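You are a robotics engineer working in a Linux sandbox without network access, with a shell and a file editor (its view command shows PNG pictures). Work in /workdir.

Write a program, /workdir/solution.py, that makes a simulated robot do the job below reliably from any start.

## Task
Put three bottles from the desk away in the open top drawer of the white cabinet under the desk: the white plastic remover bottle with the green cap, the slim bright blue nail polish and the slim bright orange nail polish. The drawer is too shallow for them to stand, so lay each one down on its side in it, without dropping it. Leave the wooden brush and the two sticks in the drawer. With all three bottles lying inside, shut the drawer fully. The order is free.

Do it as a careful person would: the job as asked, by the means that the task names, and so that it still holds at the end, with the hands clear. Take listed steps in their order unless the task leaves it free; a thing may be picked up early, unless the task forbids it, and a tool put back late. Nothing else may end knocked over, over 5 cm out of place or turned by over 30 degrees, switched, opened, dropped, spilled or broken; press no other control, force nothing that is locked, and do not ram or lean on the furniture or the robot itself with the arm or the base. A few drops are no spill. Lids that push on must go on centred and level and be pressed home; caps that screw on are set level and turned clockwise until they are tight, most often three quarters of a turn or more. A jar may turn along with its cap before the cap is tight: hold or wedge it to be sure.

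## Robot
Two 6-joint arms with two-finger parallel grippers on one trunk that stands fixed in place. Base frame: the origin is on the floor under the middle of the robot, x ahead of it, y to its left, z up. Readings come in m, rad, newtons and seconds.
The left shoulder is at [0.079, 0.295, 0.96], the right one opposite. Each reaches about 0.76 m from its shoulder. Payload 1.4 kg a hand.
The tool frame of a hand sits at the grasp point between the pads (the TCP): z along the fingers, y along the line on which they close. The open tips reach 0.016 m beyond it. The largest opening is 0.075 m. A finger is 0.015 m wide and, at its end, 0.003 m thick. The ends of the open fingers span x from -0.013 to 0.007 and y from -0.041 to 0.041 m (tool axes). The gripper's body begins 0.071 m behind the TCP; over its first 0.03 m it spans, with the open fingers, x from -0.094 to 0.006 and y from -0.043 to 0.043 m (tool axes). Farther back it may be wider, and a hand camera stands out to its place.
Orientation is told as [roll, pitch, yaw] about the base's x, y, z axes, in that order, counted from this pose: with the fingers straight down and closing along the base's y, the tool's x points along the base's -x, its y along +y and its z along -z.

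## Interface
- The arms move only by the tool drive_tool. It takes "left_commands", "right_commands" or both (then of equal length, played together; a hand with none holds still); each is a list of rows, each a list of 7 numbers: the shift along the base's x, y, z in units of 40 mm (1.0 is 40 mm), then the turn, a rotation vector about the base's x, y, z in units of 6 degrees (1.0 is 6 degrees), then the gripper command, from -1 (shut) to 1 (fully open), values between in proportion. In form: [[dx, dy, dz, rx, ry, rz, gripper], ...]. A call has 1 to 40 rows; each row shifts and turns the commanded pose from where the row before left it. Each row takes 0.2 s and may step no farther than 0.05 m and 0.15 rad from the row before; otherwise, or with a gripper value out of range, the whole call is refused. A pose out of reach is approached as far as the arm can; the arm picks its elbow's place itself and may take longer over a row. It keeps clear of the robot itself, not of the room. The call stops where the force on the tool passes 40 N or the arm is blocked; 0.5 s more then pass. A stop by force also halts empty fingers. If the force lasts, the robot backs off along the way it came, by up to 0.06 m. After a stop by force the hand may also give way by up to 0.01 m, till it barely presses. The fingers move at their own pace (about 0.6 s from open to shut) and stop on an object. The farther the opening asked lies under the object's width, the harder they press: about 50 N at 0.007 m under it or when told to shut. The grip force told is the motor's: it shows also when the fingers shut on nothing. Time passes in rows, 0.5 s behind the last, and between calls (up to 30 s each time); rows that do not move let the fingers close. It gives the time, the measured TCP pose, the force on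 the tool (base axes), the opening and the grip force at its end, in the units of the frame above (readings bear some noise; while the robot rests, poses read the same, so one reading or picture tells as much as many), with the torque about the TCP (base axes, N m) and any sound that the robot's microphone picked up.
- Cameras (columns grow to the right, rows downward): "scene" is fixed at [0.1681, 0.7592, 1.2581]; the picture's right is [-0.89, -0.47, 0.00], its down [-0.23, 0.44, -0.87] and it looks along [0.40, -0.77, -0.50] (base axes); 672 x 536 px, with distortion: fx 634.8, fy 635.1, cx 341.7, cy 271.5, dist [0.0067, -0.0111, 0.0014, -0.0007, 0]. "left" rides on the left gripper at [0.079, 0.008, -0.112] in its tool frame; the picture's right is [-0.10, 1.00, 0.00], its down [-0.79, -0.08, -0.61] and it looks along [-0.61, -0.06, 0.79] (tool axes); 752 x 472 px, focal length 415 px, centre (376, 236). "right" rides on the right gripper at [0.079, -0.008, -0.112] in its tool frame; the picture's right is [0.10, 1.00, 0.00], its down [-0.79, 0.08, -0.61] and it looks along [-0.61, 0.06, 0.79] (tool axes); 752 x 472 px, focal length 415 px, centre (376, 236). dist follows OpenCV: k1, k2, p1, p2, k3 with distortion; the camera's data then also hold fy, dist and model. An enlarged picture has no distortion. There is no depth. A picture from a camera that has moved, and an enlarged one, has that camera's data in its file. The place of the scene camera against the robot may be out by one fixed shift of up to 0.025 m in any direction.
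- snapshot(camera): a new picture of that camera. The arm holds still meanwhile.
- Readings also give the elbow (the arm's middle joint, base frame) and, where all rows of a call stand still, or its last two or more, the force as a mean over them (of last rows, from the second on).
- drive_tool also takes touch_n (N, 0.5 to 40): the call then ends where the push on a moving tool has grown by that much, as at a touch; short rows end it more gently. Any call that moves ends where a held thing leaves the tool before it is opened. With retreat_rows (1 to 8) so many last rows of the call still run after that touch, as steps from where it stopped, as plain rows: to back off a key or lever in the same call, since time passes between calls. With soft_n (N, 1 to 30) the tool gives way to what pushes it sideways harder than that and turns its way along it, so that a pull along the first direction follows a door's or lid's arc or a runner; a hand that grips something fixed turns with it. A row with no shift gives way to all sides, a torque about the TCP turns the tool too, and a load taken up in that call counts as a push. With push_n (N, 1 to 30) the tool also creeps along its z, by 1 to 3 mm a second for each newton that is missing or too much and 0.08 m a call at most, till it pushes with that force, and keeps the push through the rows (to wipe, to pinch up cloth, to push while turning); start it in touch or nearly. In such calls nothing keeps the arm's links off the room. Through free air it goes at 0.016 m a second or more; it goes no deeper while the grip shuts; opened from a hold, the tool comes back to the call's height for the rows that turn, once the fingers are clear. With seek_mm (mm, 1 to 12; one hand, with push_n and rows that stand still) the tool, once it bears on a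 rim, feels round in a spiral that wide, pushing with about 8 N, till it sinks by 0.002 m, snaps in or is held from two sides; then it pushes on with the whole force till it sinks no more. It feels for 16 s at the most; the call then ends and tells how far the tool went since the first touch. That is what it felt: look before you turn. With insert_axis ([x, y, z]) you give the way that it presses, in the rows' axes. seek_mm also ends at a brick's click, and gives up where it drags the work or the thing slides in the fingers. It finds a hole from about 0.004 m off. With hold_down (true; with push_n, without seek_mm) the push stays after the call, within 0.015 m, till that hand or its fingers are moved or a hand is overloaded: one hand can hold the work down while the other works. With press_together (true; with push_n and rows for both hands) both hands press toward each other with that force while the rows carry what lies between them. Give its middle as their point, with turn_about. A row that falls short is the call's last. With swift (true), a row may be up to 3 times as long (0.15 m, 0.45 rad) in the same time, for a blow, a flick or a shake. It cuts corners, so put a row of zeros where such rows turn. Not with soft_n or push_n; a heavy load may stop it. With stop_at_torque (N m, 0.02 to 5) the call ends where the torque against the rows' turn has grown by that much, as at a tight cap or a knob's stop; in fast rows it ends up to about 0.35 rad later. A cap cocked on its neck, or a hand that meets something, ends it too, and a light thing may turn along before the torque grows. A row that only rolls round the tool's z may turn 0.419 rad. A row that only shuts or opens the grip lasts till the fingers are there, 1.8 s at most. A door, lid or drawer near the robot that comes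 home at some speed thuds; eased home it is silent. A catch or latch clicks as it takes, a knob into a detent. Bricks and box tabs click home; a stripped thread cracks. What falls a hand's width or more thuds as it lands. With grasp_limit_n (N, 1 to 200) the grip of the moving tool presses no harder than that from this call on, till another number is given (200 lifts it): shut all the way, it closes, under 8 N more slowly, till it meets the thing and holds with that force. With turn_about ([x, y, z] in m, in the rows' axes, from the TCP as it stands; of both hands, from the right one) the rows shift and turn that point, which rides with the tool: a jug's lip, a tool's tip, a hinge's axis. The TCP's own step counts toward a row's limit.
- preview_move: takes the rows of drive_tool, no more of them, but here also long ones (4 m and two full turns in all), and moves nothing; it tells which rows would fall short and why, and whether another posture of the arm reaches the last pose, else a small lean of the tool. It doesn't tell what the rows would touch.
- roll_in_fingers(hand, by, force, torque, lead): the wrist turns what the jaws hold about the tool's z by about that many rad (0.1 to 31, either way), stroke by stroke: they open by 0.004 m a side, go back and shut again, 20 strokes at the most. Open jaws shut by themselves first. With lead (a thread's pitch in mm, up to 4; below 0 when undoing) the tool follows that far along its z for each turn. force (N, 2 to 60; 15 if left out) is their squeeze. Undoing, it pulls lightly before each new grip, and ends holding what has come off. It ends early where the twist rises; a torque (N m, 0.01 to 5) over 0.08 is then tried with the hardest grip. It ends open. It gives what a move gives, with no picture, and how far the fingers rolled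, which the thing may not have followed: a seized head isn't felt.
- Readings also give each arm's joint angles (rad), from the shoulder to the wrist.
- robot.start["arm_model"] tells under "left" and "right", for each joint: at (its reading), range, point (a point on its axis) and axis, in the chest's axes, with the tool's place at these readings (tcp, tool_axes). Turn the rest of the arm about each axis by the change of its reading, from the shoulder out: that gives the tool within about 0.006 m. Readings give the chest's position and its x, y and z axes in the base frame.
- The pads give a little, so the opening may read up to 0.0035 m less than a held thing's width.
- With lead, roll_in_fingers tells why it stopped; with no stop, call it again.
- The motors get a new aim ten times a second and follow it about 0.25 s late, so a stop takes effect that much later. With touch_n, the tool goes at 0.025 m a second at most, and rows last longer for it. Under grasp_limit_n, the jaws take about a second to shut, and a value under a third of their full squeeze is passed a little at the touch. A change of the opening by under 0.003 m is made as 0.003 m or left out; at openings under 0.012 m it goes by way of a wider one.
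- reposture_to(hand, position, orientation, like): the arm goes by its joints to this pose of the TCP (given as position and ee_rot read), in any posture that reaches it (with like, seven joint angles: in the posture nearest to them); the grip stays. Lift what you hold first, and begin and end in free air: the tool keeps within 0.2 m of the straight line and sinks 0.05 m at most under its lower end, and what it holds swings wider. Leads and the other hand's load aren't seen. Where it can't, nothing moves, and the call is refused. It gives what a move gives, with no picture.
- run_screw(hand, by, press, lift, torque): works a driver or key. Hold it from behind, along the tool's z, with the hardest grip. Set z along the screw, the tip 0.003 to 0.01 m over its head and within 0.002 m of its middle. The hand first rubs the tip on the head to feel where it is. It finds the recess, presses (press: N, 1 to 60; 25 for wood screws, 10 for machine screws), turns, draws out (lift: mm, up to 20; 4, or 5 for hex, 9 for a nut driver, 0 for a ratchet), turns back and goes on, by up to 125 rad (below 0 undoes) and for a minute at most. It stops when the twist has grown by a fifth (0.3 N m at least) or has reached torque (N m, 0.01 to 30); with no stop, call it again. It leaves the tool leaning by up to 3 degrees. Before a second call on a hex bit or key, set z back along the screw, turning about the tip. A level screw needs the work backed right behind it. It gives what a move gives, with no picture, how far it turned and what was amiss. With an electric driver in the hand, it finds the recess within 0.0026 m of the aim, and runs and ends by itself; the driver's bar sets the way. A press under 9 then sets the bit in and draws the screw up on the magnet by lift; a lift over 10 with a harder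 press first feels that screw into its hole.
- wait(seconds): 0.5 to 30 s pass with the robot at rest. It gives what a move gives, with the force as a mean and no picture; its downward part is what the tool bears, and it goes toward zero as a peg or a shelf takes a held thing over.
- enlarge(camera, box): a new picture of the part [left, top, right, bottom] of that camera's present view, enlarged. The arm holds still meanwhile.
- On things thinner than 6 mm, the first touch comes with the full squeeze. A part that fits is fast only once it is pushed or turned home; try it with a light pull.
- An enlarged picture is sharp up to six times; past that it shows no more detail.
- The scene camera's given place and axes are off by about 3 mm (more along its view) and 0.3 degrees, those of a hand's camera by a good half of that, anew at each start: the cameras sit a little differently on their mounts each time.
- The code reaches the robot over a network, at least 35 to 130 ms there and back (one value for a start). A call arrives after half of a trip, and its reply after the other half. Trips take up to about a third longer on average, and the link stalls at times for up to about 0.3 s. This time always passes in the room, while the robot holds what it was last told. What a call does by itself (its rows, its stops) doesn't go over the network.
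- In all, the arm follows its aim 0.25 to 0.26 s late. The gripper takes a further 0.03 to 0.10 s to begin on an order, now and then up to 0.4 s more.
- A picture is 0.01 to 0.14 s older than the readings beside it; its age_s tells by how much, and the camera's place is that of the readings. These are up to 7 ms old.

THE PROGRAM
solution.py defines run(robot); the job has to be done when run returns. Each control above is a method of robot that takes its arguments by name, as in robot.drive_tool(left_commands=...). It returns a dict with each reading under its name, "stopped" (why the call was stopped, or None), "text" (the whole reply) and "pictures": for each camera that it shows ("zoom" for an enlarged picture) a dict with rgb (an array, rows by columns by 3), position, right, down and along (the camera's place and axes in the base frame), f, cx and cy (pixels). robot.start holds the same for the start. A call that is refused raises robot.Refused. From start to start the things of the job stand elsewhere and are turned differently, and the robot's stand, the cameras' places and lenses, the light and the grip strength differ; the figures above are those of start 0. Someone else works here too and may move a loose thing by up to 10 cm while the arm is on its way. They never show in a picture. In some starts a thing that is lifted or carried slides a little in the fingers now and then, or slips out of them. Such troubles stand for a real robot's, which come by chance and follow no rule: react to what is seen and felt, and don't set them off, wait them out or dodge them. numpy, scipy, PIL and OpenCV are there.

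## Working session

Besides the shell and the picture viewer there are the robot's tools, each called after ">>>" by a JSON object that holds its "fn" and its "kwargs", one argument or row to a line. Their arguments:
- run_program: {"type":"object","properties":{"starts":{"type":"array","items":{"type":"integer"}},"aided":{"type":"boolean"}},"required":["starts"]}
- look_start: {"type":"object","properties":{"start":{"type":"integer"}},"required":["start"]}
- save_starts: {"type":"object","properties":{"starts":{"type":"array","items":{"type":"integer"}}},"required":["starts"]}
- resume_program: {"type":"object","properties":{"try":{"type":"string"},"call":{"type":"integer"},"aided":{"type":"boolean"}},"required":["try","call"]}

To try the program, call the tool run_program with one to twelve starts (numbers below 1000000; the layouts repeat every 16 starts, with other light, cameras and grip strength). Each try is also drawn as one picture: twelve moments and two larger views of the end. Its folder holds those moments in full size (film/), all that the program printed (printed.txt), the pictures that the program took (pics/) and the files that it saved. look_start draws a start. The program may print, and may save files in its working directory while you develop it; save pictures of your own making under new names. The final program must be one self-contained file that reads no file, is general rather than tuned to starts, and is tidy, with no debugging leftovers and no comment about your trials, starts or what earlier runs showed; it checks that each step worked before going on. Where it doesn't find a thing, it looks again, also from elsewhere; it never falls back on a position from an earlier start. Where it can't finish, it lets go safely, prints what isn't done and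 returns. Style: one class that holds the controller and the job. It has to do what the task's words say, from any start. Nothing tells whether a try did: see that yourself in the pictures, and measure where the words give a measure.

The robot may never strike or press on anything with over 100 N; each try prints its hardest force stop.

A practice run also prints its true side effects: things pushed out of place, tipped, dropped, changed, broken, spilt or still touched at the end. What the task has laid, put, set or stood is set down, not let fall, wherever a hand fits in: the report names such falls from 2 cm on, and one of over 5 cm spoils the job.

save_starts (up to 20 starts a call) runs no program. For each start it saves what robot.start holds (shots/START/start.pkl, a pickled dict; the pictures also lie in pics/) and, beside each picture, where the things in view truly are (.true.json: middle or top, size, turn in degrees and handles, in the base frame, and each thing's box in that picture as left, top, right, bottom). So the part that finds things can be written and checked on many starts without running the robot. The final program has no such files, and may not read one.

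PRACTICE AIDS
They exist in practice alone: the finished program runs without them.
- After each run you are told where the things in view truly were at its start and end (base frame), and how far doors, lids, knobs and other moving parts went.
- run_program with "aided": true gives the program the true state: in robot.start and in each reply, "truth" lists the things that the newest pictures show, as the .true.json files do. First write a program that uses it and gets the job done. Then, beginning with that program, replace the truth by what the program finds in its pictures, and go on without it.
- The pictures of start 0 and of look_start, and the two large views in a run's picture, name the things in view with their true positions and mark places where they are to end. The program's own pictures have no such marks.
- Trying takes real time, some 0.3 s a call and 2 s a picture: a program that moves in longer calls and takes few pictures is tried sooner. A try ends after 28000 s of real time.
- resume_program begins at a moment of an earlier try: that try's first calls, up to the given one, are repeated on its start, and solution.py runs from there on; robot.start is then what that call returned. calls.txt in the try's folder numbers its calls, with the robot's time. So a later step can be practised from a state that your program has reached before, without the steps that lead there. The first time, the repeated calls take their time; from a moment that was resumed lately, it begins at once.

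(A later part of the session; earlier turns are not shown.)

```bash
cd /workdir; ls; wc -l src/*; cat src/a_head.py src/b_sight.py src/c_model.py
```

```text
job.py
pics
runs
shots
solution.py
src
start0
tools
view
  254 src/a_head.py
  247 src/b_sight.py
  132 src/c_model.py
  329 src/d_look.py
  140 src/e_plan.py
  160 src/f_move.py
  358 src/g_job.py
 1620 total
"""Lay three bottles down in the open drawer under the desk and shut the drawer.

All planning is done in the frame of the furniture: the origin lies on the floor under the
middle of the cabinet's front, x runs the way the drawer shuts, y to the left, z up.
A wire model of the furniture is fitted to the pictures. That tells where the robot stands
and by how much each joint is off its reading. Bottles are found by colour and outline.
"""
from itertools import permutations
from types import SimpleNamespace

import cv2
import numpy as np
from scipy.linalg import block_diag
from scipy.ndimage import maximum_filter
from scipy.spatial.transform import Rotation

# The arms. Joints: heading, shoulder, elbow, wrist pitch, wrist swing, wrist roll.
SIDE = {"left": 1, "right": -1}
OTHER = {"left": "right", "right": "left"}
LINKS = (((0, 0, 0), 2), ((0.02, 0, 0), 1), ((0, 0, 0.264), 1),
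         ((-0.06, 0, 0.245), 1), ((0, 0, 0.074), 0), ((0, 0, 0), 2))
WRIST_TO_TCP = np.array([0.044, 0, 0.1663])
JOINT_LOW = np.array([-1.9, -1.2, 0.36, -1.42, -1.42, -1.94])
JOINT_HIGH = np.array([1.9, 1.94, 2.92, 1.42, 1.42, 1.94])
JOINT_STICK = np.radians([0.19, 0.72, 0.36, 0.36, 0.25, 0.23])
JOINT_DOUBT = np.radians([0.8, 2, 2, 3, 2.5, 4])
POSTURE_DOUBT = np.repeat([0.0035, 0.008], 3)
TOOL_DOWN = np.diag([-1.0, 1.0, -1.0])
WIDE_OPEN = 0.075
FINGER_OUTLINE = ((0.007, -0.066), (0.006, 0.016), (-0.006, 0.016), (-0.0275, -0.008),
                  (-0.053, -0.031), (-0.075, -0.043), (-0.095, -0.048), (-0.095, -0.06))
FINGERTIP = np.array([0, 0, 0.016])

# The furniture.
DESK_TOP, DESK_UNDER, DESK_EDGE, DESK_END = 0.74, 0.714, -0.05, -0.32
APRON_FRONT, APRON_UNDER = -0.005, 0.642
BOARD_UNDER, BOARD_TOP = 0.581, 0.603
PANEL_UNDER, PANEL_TOP, PANEL_HALF, PANEL_THICK = 0.46, 0.576, 0.209, 0.018
FLOOR, RIM, INNER_HALF, OUTER_HALF, INNER_FRONT = 0.49, 0.55, 0.1655, 0.1785, 0.03
HANDLE_OUT, HANDLE_HEIGHT, HANDLE_HALF, HANDLE_RADIUS = 0.038, 0.516, 0.084, 0.006
PUSH_HEIGHT, STAND_OFF = 0.55, 0.03
# Where to search for it, in cm: how far the drawer is out, and the cabinet's x and y.
SEARCH_GRID = np.arange(20, 42), np.arange(42, 85), np.arange(-60, 60)

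# The bottles. Outlines are (height, radius); holds are heights that may be gripped; middle is
# the height of the centre of mass, mark that of the coloured part.
POLISH = dict(body=((0.0, 0.0115), (0.003, 0.0124), (0.043, 0.0124), (0.047, 0.0105)),
              cap=((0.048, 0.0098), (0.077, 0.0087), (0.079, 0.007)), bands=[(0.0055, 0.0115)],
              radius=0.0128, length=0.079, holds=(0.03,), depths=(0.002, 0.008, 0.011),
              middle=0.028, mark=0.026, opening=0.062, force=18)
REMOVER = dict(body=((0.0, 0.021), (0.004, 0.024), (0.089, 0.024), (0.093, 0.0226),
                     (0.111, 0.0118), (0.116, 0.011)),
               cap=((0.118, 0.0137), (0.135, 0.0137), (0.136, 0.013)), bands=[],
               radius=0.024, length=0.136, holds=(0.06, 0.07, 0.078, 0.085),
               depths=(-0.002, 0.006, 0.011), middle=0.06, mark=0.127, opening=WIDE_OPEN,
               force=20)
BOTTLES = {"orange nail polish": dict(POLISH, colour="orange", paints=("orange", "black")),
           "blue nail polish": dict(POLISH, colour="blue", paints=("blue", "black")),
           "remover bottle": dict(REMOVER, colour="green", paints=("white", "green"))}

X, Y, Z = np.eye(3)


def unit(v):
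    return v / (np.linalg.norm(v, axis=-1, keepdims=True) + 1e-12)


def turn(vector):
    """Rotation matrices for any number of rotation vectors."""
    vector = np.asarray(vector, float)
    return Rotation.from_rotvec(vector.reshape(-1, 3)).as_matrix().reshape(vector.shape + (3,))


def about(axis, angle):
    return turn(np.asarray(angle)[..., None] * axis)


def rotated(axes, v):
    return (axes @ np.asarray(v, float)[..., None])[..., 0]


def transposed(axes):
    return np.swapaxes(axes, -1, -2)


def tool_axes(heading, pitch, roll=0.0):
    """Axes of a tool raised by pitch from straight down toward the heading."""
    return about(Z, heading) @ about(-Y, pitch) @ TOOL_DOWN @ about(Z, roll)


def axes_along(direction):
    """Any right-handed axes whose z is the given direction."""
    x = unit(np.cross(direction, np.eye(3)[np.argmin(np.abs(direction))]))
    return np.stack([x, np.cross(direction, x), direction], axis=1)


def chain(hand, q):
    """Place and axes of every joint, and last of the tool, in the robot's base frame."""
    place = np.broadcast_to([0.06, 0.3 * SIDE[hand], 0.96], q.shape[:-1] + (3,))
    axes, frames = np.eye(3), []
    for i, (offset, axis) in enumerate(LINKS):
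        place = place + rotated(axes, offset)
        axes = axes @ about(np.eye(3)[axis], q[..., i])
        frames.append((place, axes))
    return frames + [(place + rotated(axes, WRIST_TO_TCP), axes)]


def solve_joints(hand, place, axes):
    """Elbow-up joint angles for a tool pose; the arm is straight where it is out of reach."""
    wrist = place - rotated(axes, WRIST_TO_TCP) - [0.06, 0.3 * SIDE[hand], 0.96]
    heading = np.arctan2(wrist[..., 1], wrist[..., 0])
    m = about(Z, -heading) @ axes
    swing = -np.arcsin(np.clip(m[..., 1, 2], -1, 1))
    roll = np.arctan2(m[..., 1, 0], m[..., 1, 1])
    pitch = np.arctan2(m[..., 0, 2], m[..., 2, 2]) % (2 * np.pi)
    out = np.hypot(wrist[..., 0], wrist[..., 1]) - 0.02 - 0.074 * np.sin(pitch)
    up = wrist[..., 2] - 0.074 * np.cos(pitch)
    upper, fore, crook = 0.264, np.hypot(0.06, 0.245), np.arctan2(0.06, 0.245)
    cosine = (out ** 2 + up ** 2 - upper ** 2 - fore ** 2) / (2 * upper * fore)
    bend = np.arccos(np.clip(cosine, -1, 1))
    shoulder = np.arctan2(out, up) - np.arctan2(fore * np.sin(bend), upper + fore * np.cos(bend))
    elbow = np.where(cosine > 1, 0.0, bend + crook)
    return np.stack([heading, shoulder, elbow, pitch - shoulder - elbow, swing, roll], axis=-1)


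def joint_room(q):
    return np.minimum(q - JOINT_LOW, JOINT_HIGH - q).min(axis=-1)


def spaced(corners, step):
    """Points along a polyline, at most step apart."""
    corners = np.asarray(corners, float)
    runs = [np.linspace(a, b, int(np.linalg.norm(b - a) / step) + 1, endpoint=False)
            for a, b in zip(corners[:-1], corners[1:])]
    return np.vstack(runs + [corners[-1:]])


def level_grid(low, high, height, step):
    x, y = np.meshgrid(*(np.arange(a, b, step) for a, b in zip(low, high)))
    return np.c_[x.ravel(), y.ravel(), np.full(x.size, height)]


def hand_balls(hand, opening):
    """Balls (x, y, z, radius) in the tool frame that stand for the gripper and its camera."""
    x, z = spaced(FINGER_OUTLINE, 0.012).T
    thick = np.interp(z, [-0.05, -0.012, 0.016], [0.022, 0.008, 0.003])
    balls = [np.c_[x, side * (opening / 2 + out), z, 0 * x]
             for side in (1, -1) for out in (0 * thick, thick)]
    balls += [[(x, y, -0.078, 0.012) for x in (-0.087, -0.063, -0.039, -0.015)
               for y in (-0.032, 0, 0.032)],
              [(-0.044, 0, z, 0.031) for z in (-0.1, -0.125, -0.15, -0.175, -0.195)],
              [(-0.082, 0, -0.098, 0.018)],
              [(x, 0.004 * SIDE[hand], -0.121, 0.01) for x in np.arange(-0.005, 0.08, 0.013)],
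              [(0.0863, 0.008 * SIDE[hand] + y, -0.1215, 0.015) for y in (-0.01, 0.01)]]
    return np.vstack(balls)


def rings(outline, count):
    """Points round a body of revolution that stands on the origin."""
    angle = np.linspace(0, 2 * np.pi, count, endpoint=False)
    return np.vstack([np.c_[r * np.cos(angle), r * np.sin(angle), np.full(count, h)]
                      for h, r in outline])


def bottle_balls(bottle, foot, axis):
    """Balls that stand for a bottle with its foot and axis as given."""
    r, (neck, cap_radius) = bottle.radius, bottle.cap[0]
    inner = [(0, 0, h, r) for h in np.linspace(r, bottle.body[2][0], 6)]
    inner += [(0, 0, h, cap_radius) for h in np.linspace(neck, bottle.length - cap_radius, 3)]
    rims = rings([(0, r), (bottle.length, cap_radius)], 8)
    balls = np.vstack([inner, np.c_[rims, np.zeros(len(rims))]])
    return np.c_[foot + balls[:, :3] @ axes_along(axis).T, balls[:, 3]]


def at_rest(bottle):
    """Foot and axis of a bottle that has settled, standing or lying, on what is under it."""
    mark = bottle.foot + bottle.mark * bottle.axis
    on_desk = mark[0] > DESK_EDGE - 0.005 and mark[2] > DESK_UNDER
    standing = bottle.axis[2] > 0.7
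    axis = Z if standing else unit(bottle.axis * [1, 1, 0])
    mark[2] = (DESK_TOP if on_desk else FLOOR) + (bottle.mark if standing else bottle.radius)
    return mark - bottle.mark * axis, axis


def block(low, high):
    low, high = np.array(low, float), np.array(high, float)
    return SimpleNamespace(centre=(low + high) / 2, half=np.abs(high - low) / 2, axes=np.eye(3),
                           round=False)


def rod(a, b, radius):
    a, b = np.array(a, float), np.array(b, float)
    return SimpleNamespace(centre=(a + b) / 2, axes=axes_along(unit(b - a)), round=True,
                           half=np.array([radius, radius, np.linalg.norm(b - a) / 2]))


def bottle_solids(bottle):
    if bottle.foot is None:
        return []
    neck, cap_radius = bottle.cap[0]
    foot, neck, top = (bottle.foot + h * bottle.axis for h in (0, neck, bottle.length))
    return [rod(foot, neck, bottle.radius), rod(neck, top, cap_radius)]


def gap(balls, solids):
    """Least distance of each set of balls from the solids; below zero where they overlap."""
    least = np.full(balls.shape[:-2], 1.0)
    for solid in solids:
        p = np.abs((balls[..., :3] - solid.centre) @ solid.axes)
        x, y, z = p[..., 0], p[..., 1], p[..., 2] - solid.half[2]
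        if solid.round:
            x = np.hypot(x, y) - solid.half[0]
            outside, deepest = np.maximum(x, 0) ** 2, np.maximum(x, z)
        else:
            x, y = x - solid.half[0], y - solid.half[1]
            outside = np.maximum(x, 0) ** 2 + np.maximum(y, 0) ** 2
            deepest = np.maximum(np.maximum(x, y), z)
        distance = np.sqrt(outside + np.maximum(z, 0) ** 2) + np.minimum(deepest, 0)
        least = np.minimum(least, (distance - balls[..., 3]).min(axis=-1))
    return least


def fixed_solids():
    """The desk and the cabinet."""
    solids = [block((DESK_EDGE, DESK_END, DESK_UNDER), (0.65, 1.5, DESK_TOP)),
              block((APRON_FRONT, DESK_END + 0.03, APRON_UNDER), (0.02, 1.5, DESK_UNDER)),
              block((-0.02, DESK_END + 0.03, 0), (0.03, DESK_END + 0.08, DESK_UNDER)),
              block((0, -PANEL_HALF, BOARD_UNDER), (0.5, PANEL_HALF, BOARD_TOP)),
              block((0, -PANEL_HALF, 0), (0.5, PANEL_HALF, PANEL_UNDER - 0.003))]
    return solids + [block((PANEL_THICK, s * (PANEL_HALF - 0.018), 0), (0.5, s * PANEL_HALF, 0.6))
                     for s in (1, -1)]


def outer_solids():
    """The space beside the desk and deep over it, where other things stand."""
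    return [block((-1, -1, 0), (1, DESK_END - 0.27, 1.2)), block((0.28, -1, 0), (1, 1.5, 1.3))]


def drawer_solids(out, floor=FLOOR, face=0.0):
    """The drawer, drawn out by that much; its floor and its face may be set back."""
    front, back, under = PANEL_THICK - out, 0.5 - out, floor - 0.01
    bar = np.array([-out - HANDLE_OUT, 0, HANDLE_HEIGHT])
    return [block((face - out, -PANEL_HALF, PANEL_UNDER), (front, PANEL_HALF, PANEL_TOP)),
            block((front, -OUTER_HALF, under), (INNER_FRONT - out, OUTER_HALF, RIM)),
            block((front, -OUTER_HALF, under), (back, -INNER_HALF, RIM)),
            block((front, INNER_HALF, under), (back, OUTER_HALF, RIM)),
            block((front, -OUTER_HALF, under), (back, OUTER_HALF, floor)),
            rod(bar - HANDLE_HALF * Y, bar + HANDLE_HALF * Y, HANDLE_RADIUS)]


def shortfall(value, wanted):
    """A cost that grows as a margin falls under what is wanted."""
    return np.maximum(0, 1 - value / wanted) ** 2



def make_view(picture):
    """A picture without distortion, with its log colours and their gradients."""
    rgb, f = picture["rgb"], picture["f"]
    centre = np.array([picture["cx"], picture["cy"]]) - 0.5
    if picture.get("dist") is not None:
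        lens, plain = (np.array([[f, 0, centre[0]], [0, fy, centre[1]], [0, 0, 1]])
                       for fy in (picture["fy"], f))
        rgb = cv2.undistort(rgb, lens, np.array(picture["dist"], float), None, plain)
    red, green, blue = cv2.split(np.log(cv2.GaussianBlur(rgb.astype(np.float32), (0, 0), 1) + 20))
    colours = np.dstack([(red + green + blue) / 3, red - blue, green - (red + blue) / 2])
    axes = np.stack([picture[name] for name in ("right", "down", "along")], axis=1)
    return SimpleNamespace(
        f=f, centre=centre, colours=colours, free=np.ones(rgb.shape[:2], bool),
        gx=cv2.Sobel(colours, -1, 1, 0) / 8, gy=cv2.Sobel(colours, -1, 0, 1) / 8,
        place=np.array(picture["position"], float), axes=Rotation.from_matrix(axes).as_matrix())


def project(view, camera, points):
    place, axes = camera
    local = (points - place[..., None, :]) @ axes
    return view.centre + view.f * local[..., :2] / np.maximum(local[..., 2:], 1e-3)


def project_edges(view, camera, points, tangents):
    """Pixels of edge points, and the edges' normals in the picture."""
    pixels = project(view, camera, points)
    along = unit(project(view, camera, points + 1e-3 * tangents) - pixels)
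    return pixels, along[..., ::-1] * [-1, 1]


def cells(view, pixels):
    """Row and column of each pixel, and whether the picture shows the room there."""
    height, width = view.free.shape
    column = np.clip(pixels[..., 0] + 0.5, 0, width - 1).astype(int)
    row = np.clip(pixels[..., 1] + 0.5, 0, height - 1).astype(int)
    inside = (column > 3) & (column < width - 4) & (row > 3) & (row < height - 4)
    return row, column, inside & view.free[row, column]


def hidden(eye, points, solids):
    """Whether a solid, taken as a box, lies between the eye and each point."""
    covered = np.zeros(points.shape[:-1], bool)
    for solid in solids:
        start, ray = (eye - solid.centre) @ solid.axes, (points - eye) @ solid.axes + 1e-9
        a, b = ((side * (solid.half - 7e-4) - start) / ray for side in (1, -1))
        enter, leave = np.minimum(a, b).max(axis=-1), np.maximum(a, b).min(axis=-1)
        covered |= (enter < leave) & (enter < 1) & (leave > 0)
    return covered


def mask_gripper(view, mount, opening):
    """Mark the part of a hand's picture that its own gripper fills."""
    x, z = np.array(FINGER_OUTLINE).T
    thick = np.interp(z, [-0.05, -0.012, 0.016], [0.024, 0.011, 0.003])
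    parts = [np.vstack([np.c_[x, side * (opening / 2 + out), z] for out in (0 * thick, thick)])
             for side in (1, -1)]
    parts.append(np.array([(x, y, z) for x, z in ((0.008, -0.064), (-0.09, -0.035), (-0.09, -0.09))
                           for y in (-0.06, 0.06)]))
< truncated lines 333-366 >
...v2.remap(part, flat, None, cv2.INTER_LINEAR, borderMode=cv2.BORDER_REPLICATE)
                * normals[:, i, None, None] for i, part in enumerate((view.gx, view.gy)))
    slope = np.linalg.norm(slope.reshape(grid.shape[:3] + (3,)).mean(axis=2), axis=-1)
    before, middle, after = slope[:, :-2], slope[:, 1:-1], slope[:, 2:]
    peak = (middle >= before) & (middle > after)
    merit = peak * middle / (middle + 0.02) * np.exp(-0.5 * (steps[1:-1] / (0.6 * reach)) ** 2)
    best = np.arange(len(pixels)), merit.argmax(axis=1)
    a, b, c = before[best], middle[best], after[best]
    offset = steps[1:-1][best[1]] + np.clip((a - c) / np.minimum(a - 2 * b + c, -1e-9), -1, 1) / 4
    return pixels + offset[:, None] * strides, np.clip((b - 0.004) / (b + 0.01), 0, 1) * peak[best]


def fit_edges(view, model, guess, reaches):
    """Fit a wire model to a picture, or give None if too little of it shows.

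    The unknowns have a standard normal prior. model(unknowns) gives the camera, the edge
    points, their tangents, and the solids that may hide them.
    """
    nudges = np.vstack([0 * guess, 1e-3 * np.eye(len(guess))])
    for reach in reaches:
        camera, points, tangents, solids = model(guess)
        pixels, normals = project_edges(view, camera, points, tangents)
        seen = cells(view, pixels)[2] & ~hidden(camera[0], points, solids)
        if seen.sum() < 12:
            return None
        grain = np.clip(0.3 / np.linalg.norm(points[seen] - camera[0], axis=1), 1, 3)
        found, clearness = nearest_edges(view, pixels[seen], normals[seen], grain, reach)
        pixels = project(view, *model(guess + nudges)[:2])[:, seen]
        misses = ((pixels - found) * normals[seen]).sum(axis=-1) / grain
        miss, slopes = misses[0], (misses[1:] - misses[0]) / 1e-3
        for _ in range(4):
            weighted = slopes * clearness / (1 + (4 * miss / reach) ** 2) / (4 * grain)
            certainty = weighted @ slopes.T + np.eye(len(guess))
            step = np.linalg.solve(certainty, weighted @ miss + guess)
            guess, miss = guess - step, miss - step @ slopes
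    hits = clearness * np.exp(-miss ** 2 / 2)
    patch = np.unique(found // 10 @ [1, 1000], return_inverse=True)[1]
    evidence = (hits / np.bincount(patch)[patch]).sum() / 6
    return SimpleNamespace(unknowns=guess, spread=np.linalg.inv(certainty), hits=hits.sum(),
                           share=hits.mean(), merit=evidence - guess @ guess / 2)


def furniture_wires():
    """Points on the furniture's edges with the drawer shut, their tangents, and which move."""
    def across(x, z, right, left):
        return (x, right, z), (x, left, z)

    moving = [across(x, z, -half, half) for x, z, half in (
        (0, PANEL_TOP, PANEL_HALF), (PANEL_THICK, PANEL_TOP, PANEL_HALF),
        (0, PANEL_UNDER, PANEL_HALF), (INNER_FRONT, RIM, INNER_HALF),
        (INNER_FRONT, FLOOR, INNER_HALF))]
    fixed = [across(DESK_EDGE, DESK_TOP, DESK_END, 0.7), across(DESK_EDGE, DESK_UNDER, DESK_END, 0.7),
             across(APRON_FRONT, APRON_UNDER, -0.2, 0.6),
             across(0, BOARD_UNDER, -PANEL_HALF, PANEL_HALF),
             across(0, BOARD_TOP, -PANEL_HALF, PANEL_HALF),
             ((DESK_EDGE, DESK_END, DESK_TOP), (0.35, DESK_END, DESK_TOP))]
    for side in (1, -1):
        panel, inner, outer = side * PANEL_HALF, side * INNER_HALF, side * OUTER_HALF
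        moving += [((0, panel, PANEL_TOP), (PANEL_THICK, panel, PANEL_TOP)),
                   ((0, panel, PANEL_UNDER), (0, panel, PANEL_TOP)),
                   ((PANEL_THICK, panel, PANEL_UNDER), (PANEL_THICK, panel, PANEL_TOP)),
                   ((INNER_FRONT, inner, RIM), (0.38, inner, RIM)),
                   ((PANEL_THICK, outer, RIM), (0.38, outer, RIM)),
                   ((INNER_FRONT, inner, FLOOR), (0.38, inner, FLOOR))]
        fixed.append(((0, panel, BOARD_UNDER), (0, panel, BOARD_TOP)))
    rows = []
    for i, (a, b) in enumerate(np.array(moving + fixed, float)):
        count = 4 * max(4, int(np.linalg.norm(b - a) / 0.01))
        rows += [np.r_[a + (b - a) * (k + 0.5) / count, unit(b - a), i < len(moving)]
                 for k in range(count)]
    rows = np.array(rows)
    return rows[:, :3], rows[:, 3:6], rows[:, 6:] * X


def room_heading(view):
    """The heading, up to quarter turns, along which most level edges of the picture run."""
    slope = np.stack([view.gx[..., 0], view.gy[..., 0]], axis=-1)
    xx, xy, yy = (cv2.GaussianBlur(slope[..., i] * slope[..., j], (0, 0), 3)
                  for i, j in ((0, 0), (0, 1), (1, 1)))
    clearness = np.hypot(xx - yy, 2 * xy) / (xx + yy + 1e-4)
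    row, column = np.nonzero(clearness > 0.7)
    angle = np.arctan2(2 * xy, xx - yy)[row, column] / 2
    rays = np.c_[(np.c_[column, row] - view.centre) / view.f, np.ones(len(row))] @ view.axes.T
    planes = np.cross(rays, np.c_[-np.sin(angle), np.cos(angle), 0 * angle] @ view.axes.T)
    headings = np.arctan2(planes[:, 1], planes[:, 0])[unit(rays)[:, 2] < -0.4]
    tried = np.radians(np.arange(0, 90, 0.5))
    return max(tried, key=lambda h: np.exp(50 * (np.cos(4 * (headings - h)) - 1)).sum())


def paint_maps(view, white):
    """For each paint, how well every place of the picture matches it, from 0 to 1."""
    light, warm, green = cv2.split(view.colours - white.astype(np.float32))

    def ramp(value, low, high):
        return np.clip((value - low) / (high - low), 0, 1)

    return {"orange": ramp(warm, 0.7, 1.0),
            "blue": ramp(warm, -0.3, -0.6) * ramp(green, 0.18, 0.08),
            "green": ramp(green, 0.08, 0.18) * ramp(warm, -0.1, -0.25),
            "black": ramp(light, -0.9, -1.3) * ramp(np.abs(warm), 0.6, 0.35),
            "white": ramp(light, -1.4, -1.0) * ramp(np.abs(warm - 0.1), 0.4, 0.25),
            "wood": ramp(warm, 0.12, 0.3) * ramp(warm, 1.15, 0.95)}


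def surface(foot, axis, eye, height, radius, angle):
    """Points on bottles and the outward ways there; angles count from the side facing the eye."""
    front = eye - foot
    front = unit(front - axis * (front * axis).sum(axis=-1, keepdims=True))
    outward = (np.cos(angle)[..., None] * front[..., None, :]
               + np.sin(angle)[..., None] * np.cross(axis, front)[..., None, :])
    middle = foot[..., None, :] + height[:, None] * axis[..., None, :]
    return middle + radius[:, None] * outward, outward


def bottle_wires(bottle, foot, axis, eye):
    """Points on the outlines of bottles as the eye sees them, and their tangents."""
    profile = np.vstack([spaced(part, 0.004) for part in (bottle.body, bottle.cap)])
    slope = unit(np.vstack([np.gradient(spaced(part, 0.004), axis=0)
                            for part in (bottle.body, bottle.cap)]))
    ahead = ((eye - foot) * axis).sum(axis=-1, keepdims=True)
    aside = np.linalg.norm(np.cross(eye - foot, axis), axis=-1, keepdims=True)
    grazing = np.arccos(np.minimum(profile[:, 1] / aside, 1))
    points, tangents = [], []
    for side in (1, -1):
        line, outward = surface(foot, axis, eye, *profile.T, side * grazing)
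        points.append(line)
        tangents.append(slope[:, :1] * axis[..., None, :] + slope[:, 1:] * outward)
    arc = np.linspace(-1, 1, 7)
    ends = [(bottle.body[0], ahead < 0), (bottle.cap[-1], ahead > bottle.length)]
    for (height, radius), far in ends + [(ring, 0 * ahead) for ring in (bottle.cap[0], *bottle.bands)]:
        line, outward = surface(foot, axis, eye, height + 0 * arc, radius + 0 * arc, arc + np.pi * far)
        points.append(line)
        tangents.append(np.cross(axis[..., None, :], outward))
    return np.concatenate(points, axis=-2), np.concatenate(tangents, axis=-2)


def likeness(view, camera, bottle, foot, axis, solids):
    """How well the paints suit a bottle at each pose, from -1 to 1, and how much of it shows."""
    probes = []
    for paint, part in zip(bottle.paints, (bottle.body, bottle.cap)):
        heights, radii = np.array(part).T
        height = heights[0] + np.linspace(0.18, 0.88, 16) * np.ptp(heights)
        radius, angle = np.interp(height, heights, radii), 0.7 * np.sin(2.4 * np.arange(16))
        probes.append((paint, 0.45 if paint == bottle.colour else 0.25, height, radius, angle))
        if paint == bottle.colour:
            probes.append((paint, -0.3, height, radius + 0.006, np.tile([-1.57, 1.57], 8)))
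    total = in_sight = 0
    for paint, weight, *probe in probes:
        points = surface(foot, axis, camera[0], *probe)[0]
        row, column, shown = cells(view, project(view, camera, points))
        shown &= ~hidden(camera[0], points, solids)
        total = total + weight * ((2 * view.paints[paint][row, column] - 1) * shown).mean(axis=-1)
        in_sight = in_sight + abs(weight) * shown.mean(axis=-1)
    return total, in_sight

class Setback(Exception):
    """A step did not work; the message tells why."""


class BottleJob:
    def __init__(self, robot):
        self.robot = robot
        self.reading = robot.start
        self.random = np.random.default_rng(0)
        self.state, self.spread = np.zeros(34), None
        self.wires = furniture_wires()
        self.mounts = {hand: self.mount(hand) for hand in SIDE}
        self.whites = {}
        self.aim = {hand: self.joints(hand) for hand in SIDE}
        self.strain = {hand: np.zeros(6) for hand in SIDE}
        self.opening = {hand: WIDE_OPEN for hand in SIDE}
        self.hand = self.grip = None
        self.contents = []
        self.planning = self.shut = False
        self.bottles = [SimpleNamespace(name=name, foot=None, axis=None, **kind)
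                        for name, kind in BOTTLES.items()]

    # Where the arms truly are. The state holds the furniture's place and heading in the base
    # frame, how far the drawer is out, the shift and turn of the scene camera, and for each arm
    # six joint offsets and a shift and turn of the tool that hold for its present posture only.

    @property
    def out(self):
        return self.state[3]

    @staticmethod
    def arm_part(hand):
        return np.arange(12) + (10 if hand == "left" else 22)

    def read_pose(self, hand):
        axes = Rotation.from_euler("xyz", self.reading[hand + "_ee_rot"]).as_matrix() @ TOOL_DOWN
        return np.array(self.reading[hand + "_position"], float), axes

    def joints(self, hand):
        q = solve_joints(hand, *self.read_pose(hand))
        if q[2] < JOINT_LOW[2] + 0.2:
            q[1:4] = np.array(self.reading[hand + "_joint angles"])[[1, 3, 4]]
        return q

    def from_base(self, place, axes, state=None):
        state = self.state if state is None else state
        back = about(Z, -state[..., 2])
        return rotated(back, place - state[..., :3] * [1, 1, 0]), back @ axes

    def frames(self, hand, q, state=None):
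        state = self.state if state is None else state
        error = state[..., self.arm_part(hand)]
        *links, (place, axes) = chain(hand, q + error[..., :6])
        links.append((place + rotated(axes, error[..., 6:9]), axes @ turn(error[..., 9:])))
        return [self.from_base(*link, state) for link in links]

    def tool(self, hand, q=None):
        return self.frames(hand, self.joints(hand) if q is None else q)[-1]

    def joints_for(self, hand, place, axes):
        """What the joints have to read for the tool to be truly at this pose."""
        error, forth = self.state[self.arm_part(hand)], about(Z, self.state[2])
        axes = axes @ turn(-error[9:])
        place = rotated(forth, place - rotated(axes, error[6:9])) + [*self.state[:2], 0]
        q = solve_joints(hand, place, forth @ axes)
        q[..., 2] = np.where(q[..., 2] > 0, q[..., 2], -1)
        return q - error[:6]

    def leave_posture(self, hand, change):
        """Forget the tool's own error, the more so the farther the joints are about to move."""
        part, kept = self.arm_part(hand)[6:], np.ones(len(self.state))
        kept[part] = np.exp(-change @ change / 0.8 ** 2)
        self.state, self.spread = self.state * kept, self.spread * np.outer(kept, kept)
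        self.spread[part, part] += (1 - kept[part] ** 2) * POSTURE_DOUBT ** 2

    def shoulder(self, hand):
        return self.frames(hand, np.zeros(6))[0][0]

    def heading_to(self, hand, place):
        way = place - self.shoulder(hand)
        return np.arctan2(way[..., 1], way[..., 0])

    def parked(self, hand):
        """Joint angles for a hand that waits: drawn in, and turned outward where there is room."""
        q = np.array([(SIDE[hand] * out, -0.3, 2, 1.35, 0, 0) for out in (0.35, 0.15, 0, -0.15)])
        clear = gap(self.arm_balls(hand, q, WIDE_OPEN), fixed_solids() + outer_solids())
        return q[np.minimum(clear, 0.04).argmax()]

    # What is in the way.

    def arm_balls(self, hand, q, opening, load=None):
        frames = self.frames(hand, q)
        on_tool = hand_balls(hand, opening)
        parts = ((frames[6], on_tool if load is None else np.vstack([on_tool, load])),
                 (frames[3], [(0, 0, 0, 0.043), (-0.064, 0, 0.074, 0.04), (-0.05, 0, 0.04, 0.03)]),
                 (frames[2], [(-0.06, 0, z, 0.036) for z in (0.05, 0.09, 0.13, 0.17, 0.21)]))
        balls = []
        for (place, axes), local in parts:
            local = np.asarray(local, float)
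            points = place[..., None, :] + local[:, :3] @ transposed(axes)
            radii = np.broadcast_to(local[:, 3:], points.shape[:-1] + (1,))
            balls.append(np.concatenate([points, radii], axis=-1))
        return np.concatenate(balls, axis=-2)

    def robot_solids(self, hand):
        """The trunk and the other arm."""
        solids = [block((-0.1, -0.4, 0.77), (0.162, 0.4, 0.865)), rod((0.04, 0, 0), (0.04, 0, 0.8), 0.085)]
        for solid in solids:
            solid.centre, solid.axes = self.from_base(solid.centre, solid.axes)
        other = OTHER[hand]
        frames = self.frames(other, self.parked(other) if self.planning else self.joints(other))
        (shoulder, _), (elbow, _), (wrist, _), (place, axes) = frames[1:4] + frames[6:]
        gripper = block((-0.14, -0.06, -0.28), (0.1, 0.06, 0.016))
        gripper.centre, gripper.axes = place + axes @ gripper.centre, axes
        return solids + [rod(shoulder, elbow, 0.06), rod(elbow, wrist, 0.07), gripper]

    def room_solids(self, hand, without=None, floor=FLOOR):
        """All that a hand must not touch."""
        solids = fixed_solids() + outer_solids() + drawer_solids(self.out, floor)
        solids += self.robot_solids(hand) + self.contents
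        for bottle in self.bottles:
            if bottle is not without:
                solids += bottle_solids(bottle)
        return solids

    def line(self, hand, place, axes, shift, count=5):
        """Joint angles along a straight shift from each pose; the steps are the last axis but one."""
        share = np.linspace(0, 1, count)[:, None]
        places = place[..., None, :] + share * np.asarray(shift)[..., None, :]
        return self.joints_for(hand, places, axes[..., None, :, :])
```

```bash
cd /workdir; cat src/d_look.py
```

```text
    # Finding the furniture.

    def mount(self, hand):
        """Place and axes of a hand's camera in its tool frame."""
        view, (place, axes) = make_view(self.robot.start["pictures"][hand]), self.read_pose(hand)
        return (view.place - place) @ axes, axes.T @ view.axes

    def view_of(self, camera, picture):
        view = make_view(picture)
        view.camera, view.slack = camera, np.zeros(6)
        if camera in SIDE:
            place, axes = self.mounts[camera]
            axes = view.axes @ axes.T
            view.joints = solve_joints(camera, view.place - axes @ place, axes)
            mask_gripper(view, self.mounts[camera], self.reading[camera + "_opening"])
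        return view

    def camera_of(self, view, state=None, slack=None):
        """Where the camera truly was; slack is a shift and turn of this picture alone."""
        state = self.state if state is None else state
        slack = view.slack if slack is None else slack
        if view.camera in SIDE:
            place, axes = self.frames(view.camera, view.joints, state)[-1]
            offset, lens = self.mounts[view.camera]
            place, axes = place + rotated(axes, offset), axes @ lens
        else:
            place, axes = self.from_base(view.place + state[..., 4:7],
                                         turn(state[..., 7:10]) @ view.axes, state)
        return place + slack[..., :3], turn(slack[..., 3:]) @ axes

    def furniture_model(self, view):
        """The wire model for fit_edges, and the matrix that turns its unknowns into changes.

        Only the seven ways in which the state can move the camera or the drawer are unknown.
        """
        def posed(change):
            state = self.state + change[..., :-6]
            return self.camera_of(view, state, change[..., -6:]), state[..., 3]

        slack = np.repeat([0.001, 0.002] if view.camera in SIDE else [0.0003, 0.0003], 3)
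        scale = block_diag(np.linalg.cholesky(self.spread), np.diag(slack))
        (place, axes), out = posed(1e-3 * np.vstack([0 * scale[0], scale.T]))
        effects = np.c_[place, axes.reshape(-1, 9), out]
        scale = scale @ np.linalg.svd(effects[1:] - effects[0])[0][:, :7]
        points = self.wires[0] - self.out * self.wires[2]
        every = 2 ** np.digitize(np.linalg.norm(points - place[0], axis=1), [0.17, 0.34])
        off_centre = np.abs(project(view, (place[0], axes[0]), points) - view.centre)
        chosen = (off_centre < view.centre + 120).all(axis=1) & (np.arange(len(points)) % every == 0)
        points, tangents, moving = (part[chosen] for part in self.wires)
        bottles = [solid for bottle in self.bottles for solid in bottle_solids(bottle)]

        def model(unknowns):
            camera, out = posed(unknowns @ scale.T)
            solids = fixed_solids() + drawer_solids(out.mean()) + bottles
            return camera, points - out[..., None, None] * moving, tangents, solids

        return model, scale

    def place_scores(self, view, yaw):
        """How well a picture suits each cell of the search grid, for furniture with this heading."""
        maps, (points, tangents, moving) = edge_maps(view, 3), self.wires
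        outs, xs, ys = SEARCH_GRID
        if view.camera in SIDE:
            errors = [(0, twist) for twist in np.radians(np.linspace(-7.5, 7.5, 7))]
        else:
            errors = [(sink, 0) for sink in np.linspace(-0.02, 0.02, 5)]
        scores = []
        for sink, twist in errors:
            eye, axes = about(Z, -yaw) @ (view.place + sink * Z), about(Z, twist - yaw) @ view.axes
            fixed, drawer = (np.array([edge_scores(view, maps, *project_edges(
                view, (eye - 0.01 * np.c_[x + 0 * ys, ys, 0 * ys], axes),
                points[part][::12], tangents[part][::12])).sum(axis=1) for x in range(xs[-1] + 1)])
                for part in (moving[:, 0] == 0, moving[:, 0] == 1))
            scores.append(fixed[xs] + drawer[xs - outs[:, None]])
        scores = np.max(scores, axis=0)
        return maximum_filter(scores, (3, 11, 11)) if view.camera in SIDE else scores

    def rough_places(self, views):
        """Search the pictures for the desk and the open drawer; the likeliest places come first."""
        heading, peaks = room_heading(views["scene"]), []
        for yaw in heading - np.pi / 2 * np.flatnonzero(np.abs(heading - [0, np.pi / 2]) < 1.1):
            total = sum(self.place_scores(view, yaw) for view in views.values())
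            for cell in np.argwhere(total == maximum_filter(total, 9)):
                out, x, y = (0.01 * axis[i] for axis, i in zip(SEARCH_GRID, cell))
                peaks.append((total[tuple(cell)], *(about(Z, yaw) @ [x, y, 0])[:2], yaw, out))
        return [peak[1:] for peak in sorted(peaks, reverse=True)[:3]]

    def register(self, view):
        """Improve the state by the furniture's edges in a picture; gives the fit's merit, or 0."""
        if view.camera in SIDE:
            part = self.arm_part(view.camera)
            self.spread[part, part] += np.r_[0.03 * JOINT_DOUBT, 0.4 * POSTURE_DOUBT] ** 2
        model, scale = self.furniture_model(view)
        camera, points, tangents, solids = model(np.zeros(7))
        maps, shown = edge_maps(view, 3), np.flatnonzero(~hidden(camera[0], points, solids))[::2]

        def worth(guesses):
            camera, points = model(guesses)[:2]
            edges = project_edges(view, camera, points[..., shown, :], tangents[shown])
            return edge_scores(view, maps, *edges).sum(axis=-1) - (guesses ** 2).sum(axis=-1) / 4

        guesses = 1.2 * self.random.normal(size=(2500, 7))
        best = guesses[np.argsort(-worth(guesses))[:10]]
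        for width in (0.4, 0.3, 0.2, 0.1):
            guesses = best + np.vstack([0 * best[None], width * self.random.normal(size=(50, 10, 7))])
            best = guesses[worth(guesses).argmax(axis=0), np.arange(10)]
        fits = [fit_edges(view, model, guess, (8, 5, 3, 2, 2)) for guess in (np.zeros(7), *best)]
        fit = max(filter(None, fits), key=lambda fit: fit.merit, default=None)
        if not fit or fit.merit < 2 or fit.share < (0.45 if view.camera in SIDE else 0.3):
            return 0
        change = scale @ fit.unknowns
        self.state, view.slack = self.state + change[:-6], change[-6:]
        self.spread = self.spread - scale[:-6] @ (np.eye(7) - fit.spread) @ scale[:-6].T
        return fit.merit

    def find_furniture(self, views):
        """Set the state from a picture of each camera; tells whether two or more of them fitted."""
        arm = np.r_[JOINT_DOUBT, POSTURE_DOUBT]
        doubt = np.r_[0.02, 0.02, 0.015, 0.025, [0.013] * 3, [0.005] * 3, arm, arm]

        def attempt(place, cameras):
            self.state, self.spread = np.r_[place, np.zeros(30)], np.diag(doubt ** 2)
            merits = [self.register(views[camera]) for camera in cameras]
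            return SimpleNamespace(merits=merits, state=self.state, spread=self.spread)

        def best_of(attempts):
            return max(attempts, key=lambda one: sum(one.merits))

        rough = best_of(attempt(place, (*SIDE, "scene")) for place in self.rough_places(views))
        best = best_of(attempt(rough.state[:4], order) for order in permutations(views))
        self.state, self.spread = best.state, best.spread
        return np.count_nonzero(best.merits) > 1

    # Finding the things.

    def paint(self, view):
        """Add the paint maps to a view. The drawer's floor serves as white."""
        if view.camera not in self.whites:
            camera = self.camera_of(view)
            points = level_grid((INNER_FRONT - self.out, -0.15), (-0.12, 0.15), FLOOR + 0.001, 0.01)
            row, column, shown = cells(view, project(view, camera, points))
            shown &= ~hidden(camera[0], points, fixed_solids() + drawer_solids(self.out))
            colours = view.colours[row[shown], column[shown]]
            colours = colours[colours[:, 0] > np.median(view.colours[..., 0]) - 0.3]
            self.whites[view.camera] = np.median(
                colours if len(colours) > 20 else view.colours[view.free], axis=0)
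        view.paints = paint_maps(view, self.whites[view.camera])
        view.edges, view.coarse_edges = edge_maps(view, 1.5), 2.5 * edge_maps(view, 4)

    def screens(self):
        """The parts of the furniture that may hide a thing, with a margin at the desk's edge."""
        edge = block((DESK_EDGE - 0.002, DESK_END, DESK_UNDER), (DESK_EDGE, 1.5, DESK_TOP + 0.005))
        return [edge] + [fixed_solids()[i] for i in (0, 1, 3)] + drawer_solids(self.out)[:4]

    def bottle_guesses(self, view, bottle):
        """For each stance on the desk and in the drawer, the poses that the colour allows."""
        camera = self.camera_of(view)
        level = about(Z, np.radians(np.arange(0, 360, 15))) @ X
        for low, high, support in (((DESK_EDGE, DESK_END), (0.33, 0.55), DESK_TOP),
                                   ((INNER_FRONT - self.out, -INNER_HALF), (0.1, INNER_HALF), FLOOR)):
            for height, ways in ((bottle.mark, Z[None]), (bottle.radius, level)):
                marks = level_grid(low, high, support + height, 0.004)
                row, column, shown = cells(view, project(view, camera, marks))
                marks = marks[shown & (view.paints[bottle.colour][row, column] > 0.5)]
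                marks = marks[~hidden(camera[0], marks, self.screens())]
                marks = self.random.permutation(marks)[:12000 // len(ways)]
                if len(marks):
                    yield ((marks[:, None] - bottle.mark * ways).reshape(-1, 3),
                           np.tile(ways, (len(marks), 1)))

    def fit_bottle(self, view, bottle, feet, axes, scale=None):
        """The pose near one of these, within about scale, that suits the picture best."""
        camera, screens = self.camera_of(view), self.screens()
        order = np.argsort(-likeness(view, camera, bottle, feet, axes, screens)[0])[:1500]
        near = np.linalg.norm(feet[order[0]] - camera[0]) < 0.3
        if scale is None:
            sway = [0.012] * 3 if axes[0, 2] > 0.7 else [0.2, 0.2, 0.06]
            scale = np.diag([0.009, 0.009, 0.003] + sway)

        def rate(feet, axes, coarse=False):
            points, tangents = bottle_wires(bottle, feet, axes, camera[0])
            maps = view.coarse_edges if coarse else view.edges
            edges = edge_scores(view, maps, *project_edges(view, camera, points, tangents))
            return (likeness(view, camera, bottle, feet, axes, screens)[0]
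                    + 4 * (edges * ~hidden(camera[0], points, screens)).mean(axis=-1))

        def posed(unknowns, i):
            change = unknowns @ scale.T
            axis = unit(axes[i] + change[..., 3:])
            return feet[i] + change[..., :3] + bottle.mark * (axes[i] - axis), axis

        def worth(unknowns, i, coarse=False):
            return rate(*posed(unknowns, i), coarse) - 0.025 * (unknowns ** 2).sum(axis=-1)

        def polish(guess, i):
            def model(unknowns):
                return camera, *bottle_wires(bottle, *posed(unknowns, i), camera[0]), screens

            fit = fit_edges(view, model, guess, (3, 2, 2))
            if fit:
                fit.foot, fit.axis = posed(fit.unknowns, i)
                fit.rating, fit.worth = rate(fit.foot, fit.axis), worth(fit.unknowns, i)
                fit.likeness, fit.in_sight = likeness(view, camera, bottle, fit.foot, fit.axis, screens)
            return fit

        origin = np.resize(order[np.argsort(-rate(feet[order], axes[order], near))], 10)
        best = np.zeros((10, 6))
        for width in (0.9, 0.6, 0.4, 0.25, 0.12):
            guesses = best + np.vstack([0 * best[None], width * self.random.normal(size=(30, 10, 6))])
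            best = guesses[worth(guesses, origin, near and width > 0.3).argmax(axis=0), np.arange(10)]
        fits = [polish(best[k], origin[k]) for k in np.argsort(-worth(best, origin))[:4]]
        return max(filter(None, fits), key=lambda fit: fit.worth, default=None)

    def find_bottle(self, view, bottle):
        """The pose of a bottle that shows clearly, wherever it is, or None."""
        was_standing = bottle.foot is None or bottle.axis[2] > 0.7

        def worth(fit):
            return fit.rating + 0.2 * ((fit.axis[2] > 0.7) == was_standing)

        fits = [self.fit_bottle(view, bottle, *poses) for poses in self.bottle_guesses(view, bottle)]
        fit = max(filter(None, fits), key=worth, default=None)
        return fit if fit and fit.likeness > 0.4 and worth(fit) > 1.6 else None

    def in_sight(self, view, bottle):
        """How much of the bottle the picture should show where it was last seen, from 0 to 1."""
        if bottle.foot is None:
            return 0
        return likeness(view, self.camera_of(view), bottle, bottle.foot, bottle.axis, self.screens())[1]

    def confirm_bottle(self, view, bottle):
        """The pose of a bottle near its old one, however little shows, unless another suits better."""
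        if self.in_sight(view, bottle) < 0.2:
            return None
        foot, axis = at_rest(bottle)
        fit = self.fit_bottle(view, bottle, foot[None], axis[None])
        if (not fit or fit.hits < 12 or fit.share < 0.3
                or fit.likeness < (0.85 - min(fit.share, 0.8)) * fit.in_sight):
            return None
        around = level_grid(foot[:2] - 0.1, foot[:2] + 0.1, foot[2], 0.004)
        for other in self.bottles:
            if other.foot is not None:
                around = around[np.linalg.norm(around - other.foot, axis=1) > 0.02]
        rival = self.fit_bottle(view, bottle, around, np.tile(axis, (len(around), 1)))
        if rival and rival.worth > fit.worth + 0.15:
            return rival if np.linalg.norm(rival.foot - fit.foot) < 0.012 else None
        return fit

    def update_bottles(self, view):
        """Take over the bottles' poses from a picture; gives the names of those it shows."""
        found = set()
        for bottle in self.bottles:
            if self.grip and bottle is self.grip.bottle:
                continue
            old, new = self.confirm_bottle(view, bottle), self.find_bottle(view, bottle)
            fit = old if old and (not new or new.worth < old.worth + 0.1) else new
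            if fit:
                bottle.foot, bottle.axis = fit.foot, fit.axis
                found.add(bottle.name)
        return found

    def follow_grip(self):
        """A held bottle is where the hand is."""
        if self.grip:
            grasp, (place, axes) = self.grip, self.tool(self.grip.hand)
            grasp.bottle.foot, grasp.bottle.axis = place + axes @ grasp.foot, axes @ grasp.axis

    def end_grip(self):
        """A bottle that has left the hand is taken to rest under it, till a picture tells better."""
        self.follow_grip()
        bottle, self.grip = self.grip.bottle, None
        bottle.foot, bottle.axis = at_rest(bottle)

    def update_grip(self, view):
        """See how the held bottle lies between the fingers by now."""
        grasp = self.grip
        place, axes = self.tool(grasp.hand, view.joints)
        scale = block_diag(axes * [0.007, 0.0015, 0.005],
                           np.cross(axes.T, axes @ grasp.axis).T * [0.02, 0.12, 0.02])
        fit = self.fit_bottle(view, grasp.bottle, (place + axes @ grasp.foot)[None],
                              (axes @ grasp.axis)[None], scale)
        if fit and fit.share > 0.3:
            grasp.foot, grasp.axis = (fit.foot - place) @ axes, fit.axis @ axes
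            self.follow_grip()

    def update_contents(self, view):
        """Put boxes round the wooden things in the drawer; keep those that are out of sight."""
        camera, step = self.camera_of(view), 0.002
        low = np.array([INNER_FRONT - self.out, -INNER_HALF]) + 0.003
        high = np.array([0, INNER_HALF - 0.003])
        shape = [len(np.arange(a, b, step)) for a, b in zip(low[::-1], high[::-1])]
        screens = self.screens()
        for bottle in self.bottles:
            if bottle.foot is not None:
                screens.append(rod(bottle.foot, bottle.foot + bottle.length * bottle.axis,
                                   bottle.radius + 0.003))

        def shown(points):
            row, column, free = cells(view, project(view, camera, points))
            return row, column, free & ~hidden(camera[0], points, screens)

        def wood(height):
            points = level_grid(low, high, FLOOR + height, step)
            row, column, free = shown(points)
            return (free & (view.paints["wood"][row, column] > 0.4)).reshape(shape).astype(np.uint8)

        bulky = cv2.morphologyEx(wood(0.027), cv2.MORPH_OPEN, np.ones((7, 7), np.uint8))
        shadow = cv2.morphologyEx(wood(0.002), cv2.MORPH_OPEN, np.ones((7, 7), np.uint8))
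        slim = wood(0.002) * (1 - cv2.dilate(shadow, np.ones((9, 9), np.uint8)))
        corners = np.array([(0, 0, 1), (1, 1, 1), (1, -1, 1), (-1, 1, 1), (-1, -1, 1)])
        self.contents = [box for box in self.contents
                         if not shown(box.centre + (corners * box.half) @ box.axes.T)[2].all()]
        for mask, height in ((bulky, 0.036), (slim, 0.012)):
            for outline in cv2.findContours(mask, cv2.RETR_EXTERNAL, cv2.CHAIN_APPROX_NONE)[0]:
                middle, size, angle = cv2.minAreaRect(outline)
                if max(size) * step > 0.025:
                    box = block((0, 0, 0), (*(np.add(size, 1) * step), height))
                    box.centre = np.r_[low + np.multiply(middle, step), FLOOR + height / 2]
                    box.axes = about(Z, np.radians(angle))
                    self.contents.append(box)

    def look(self, camera):
        view = self.view_of(camera, self.robot.snapshot(camera=camera)["pictures"][camera])
        self.follow_grip()
        view.merit = self.register(view)
        self.follow_grip()
        self.paint(view)
        return view
```

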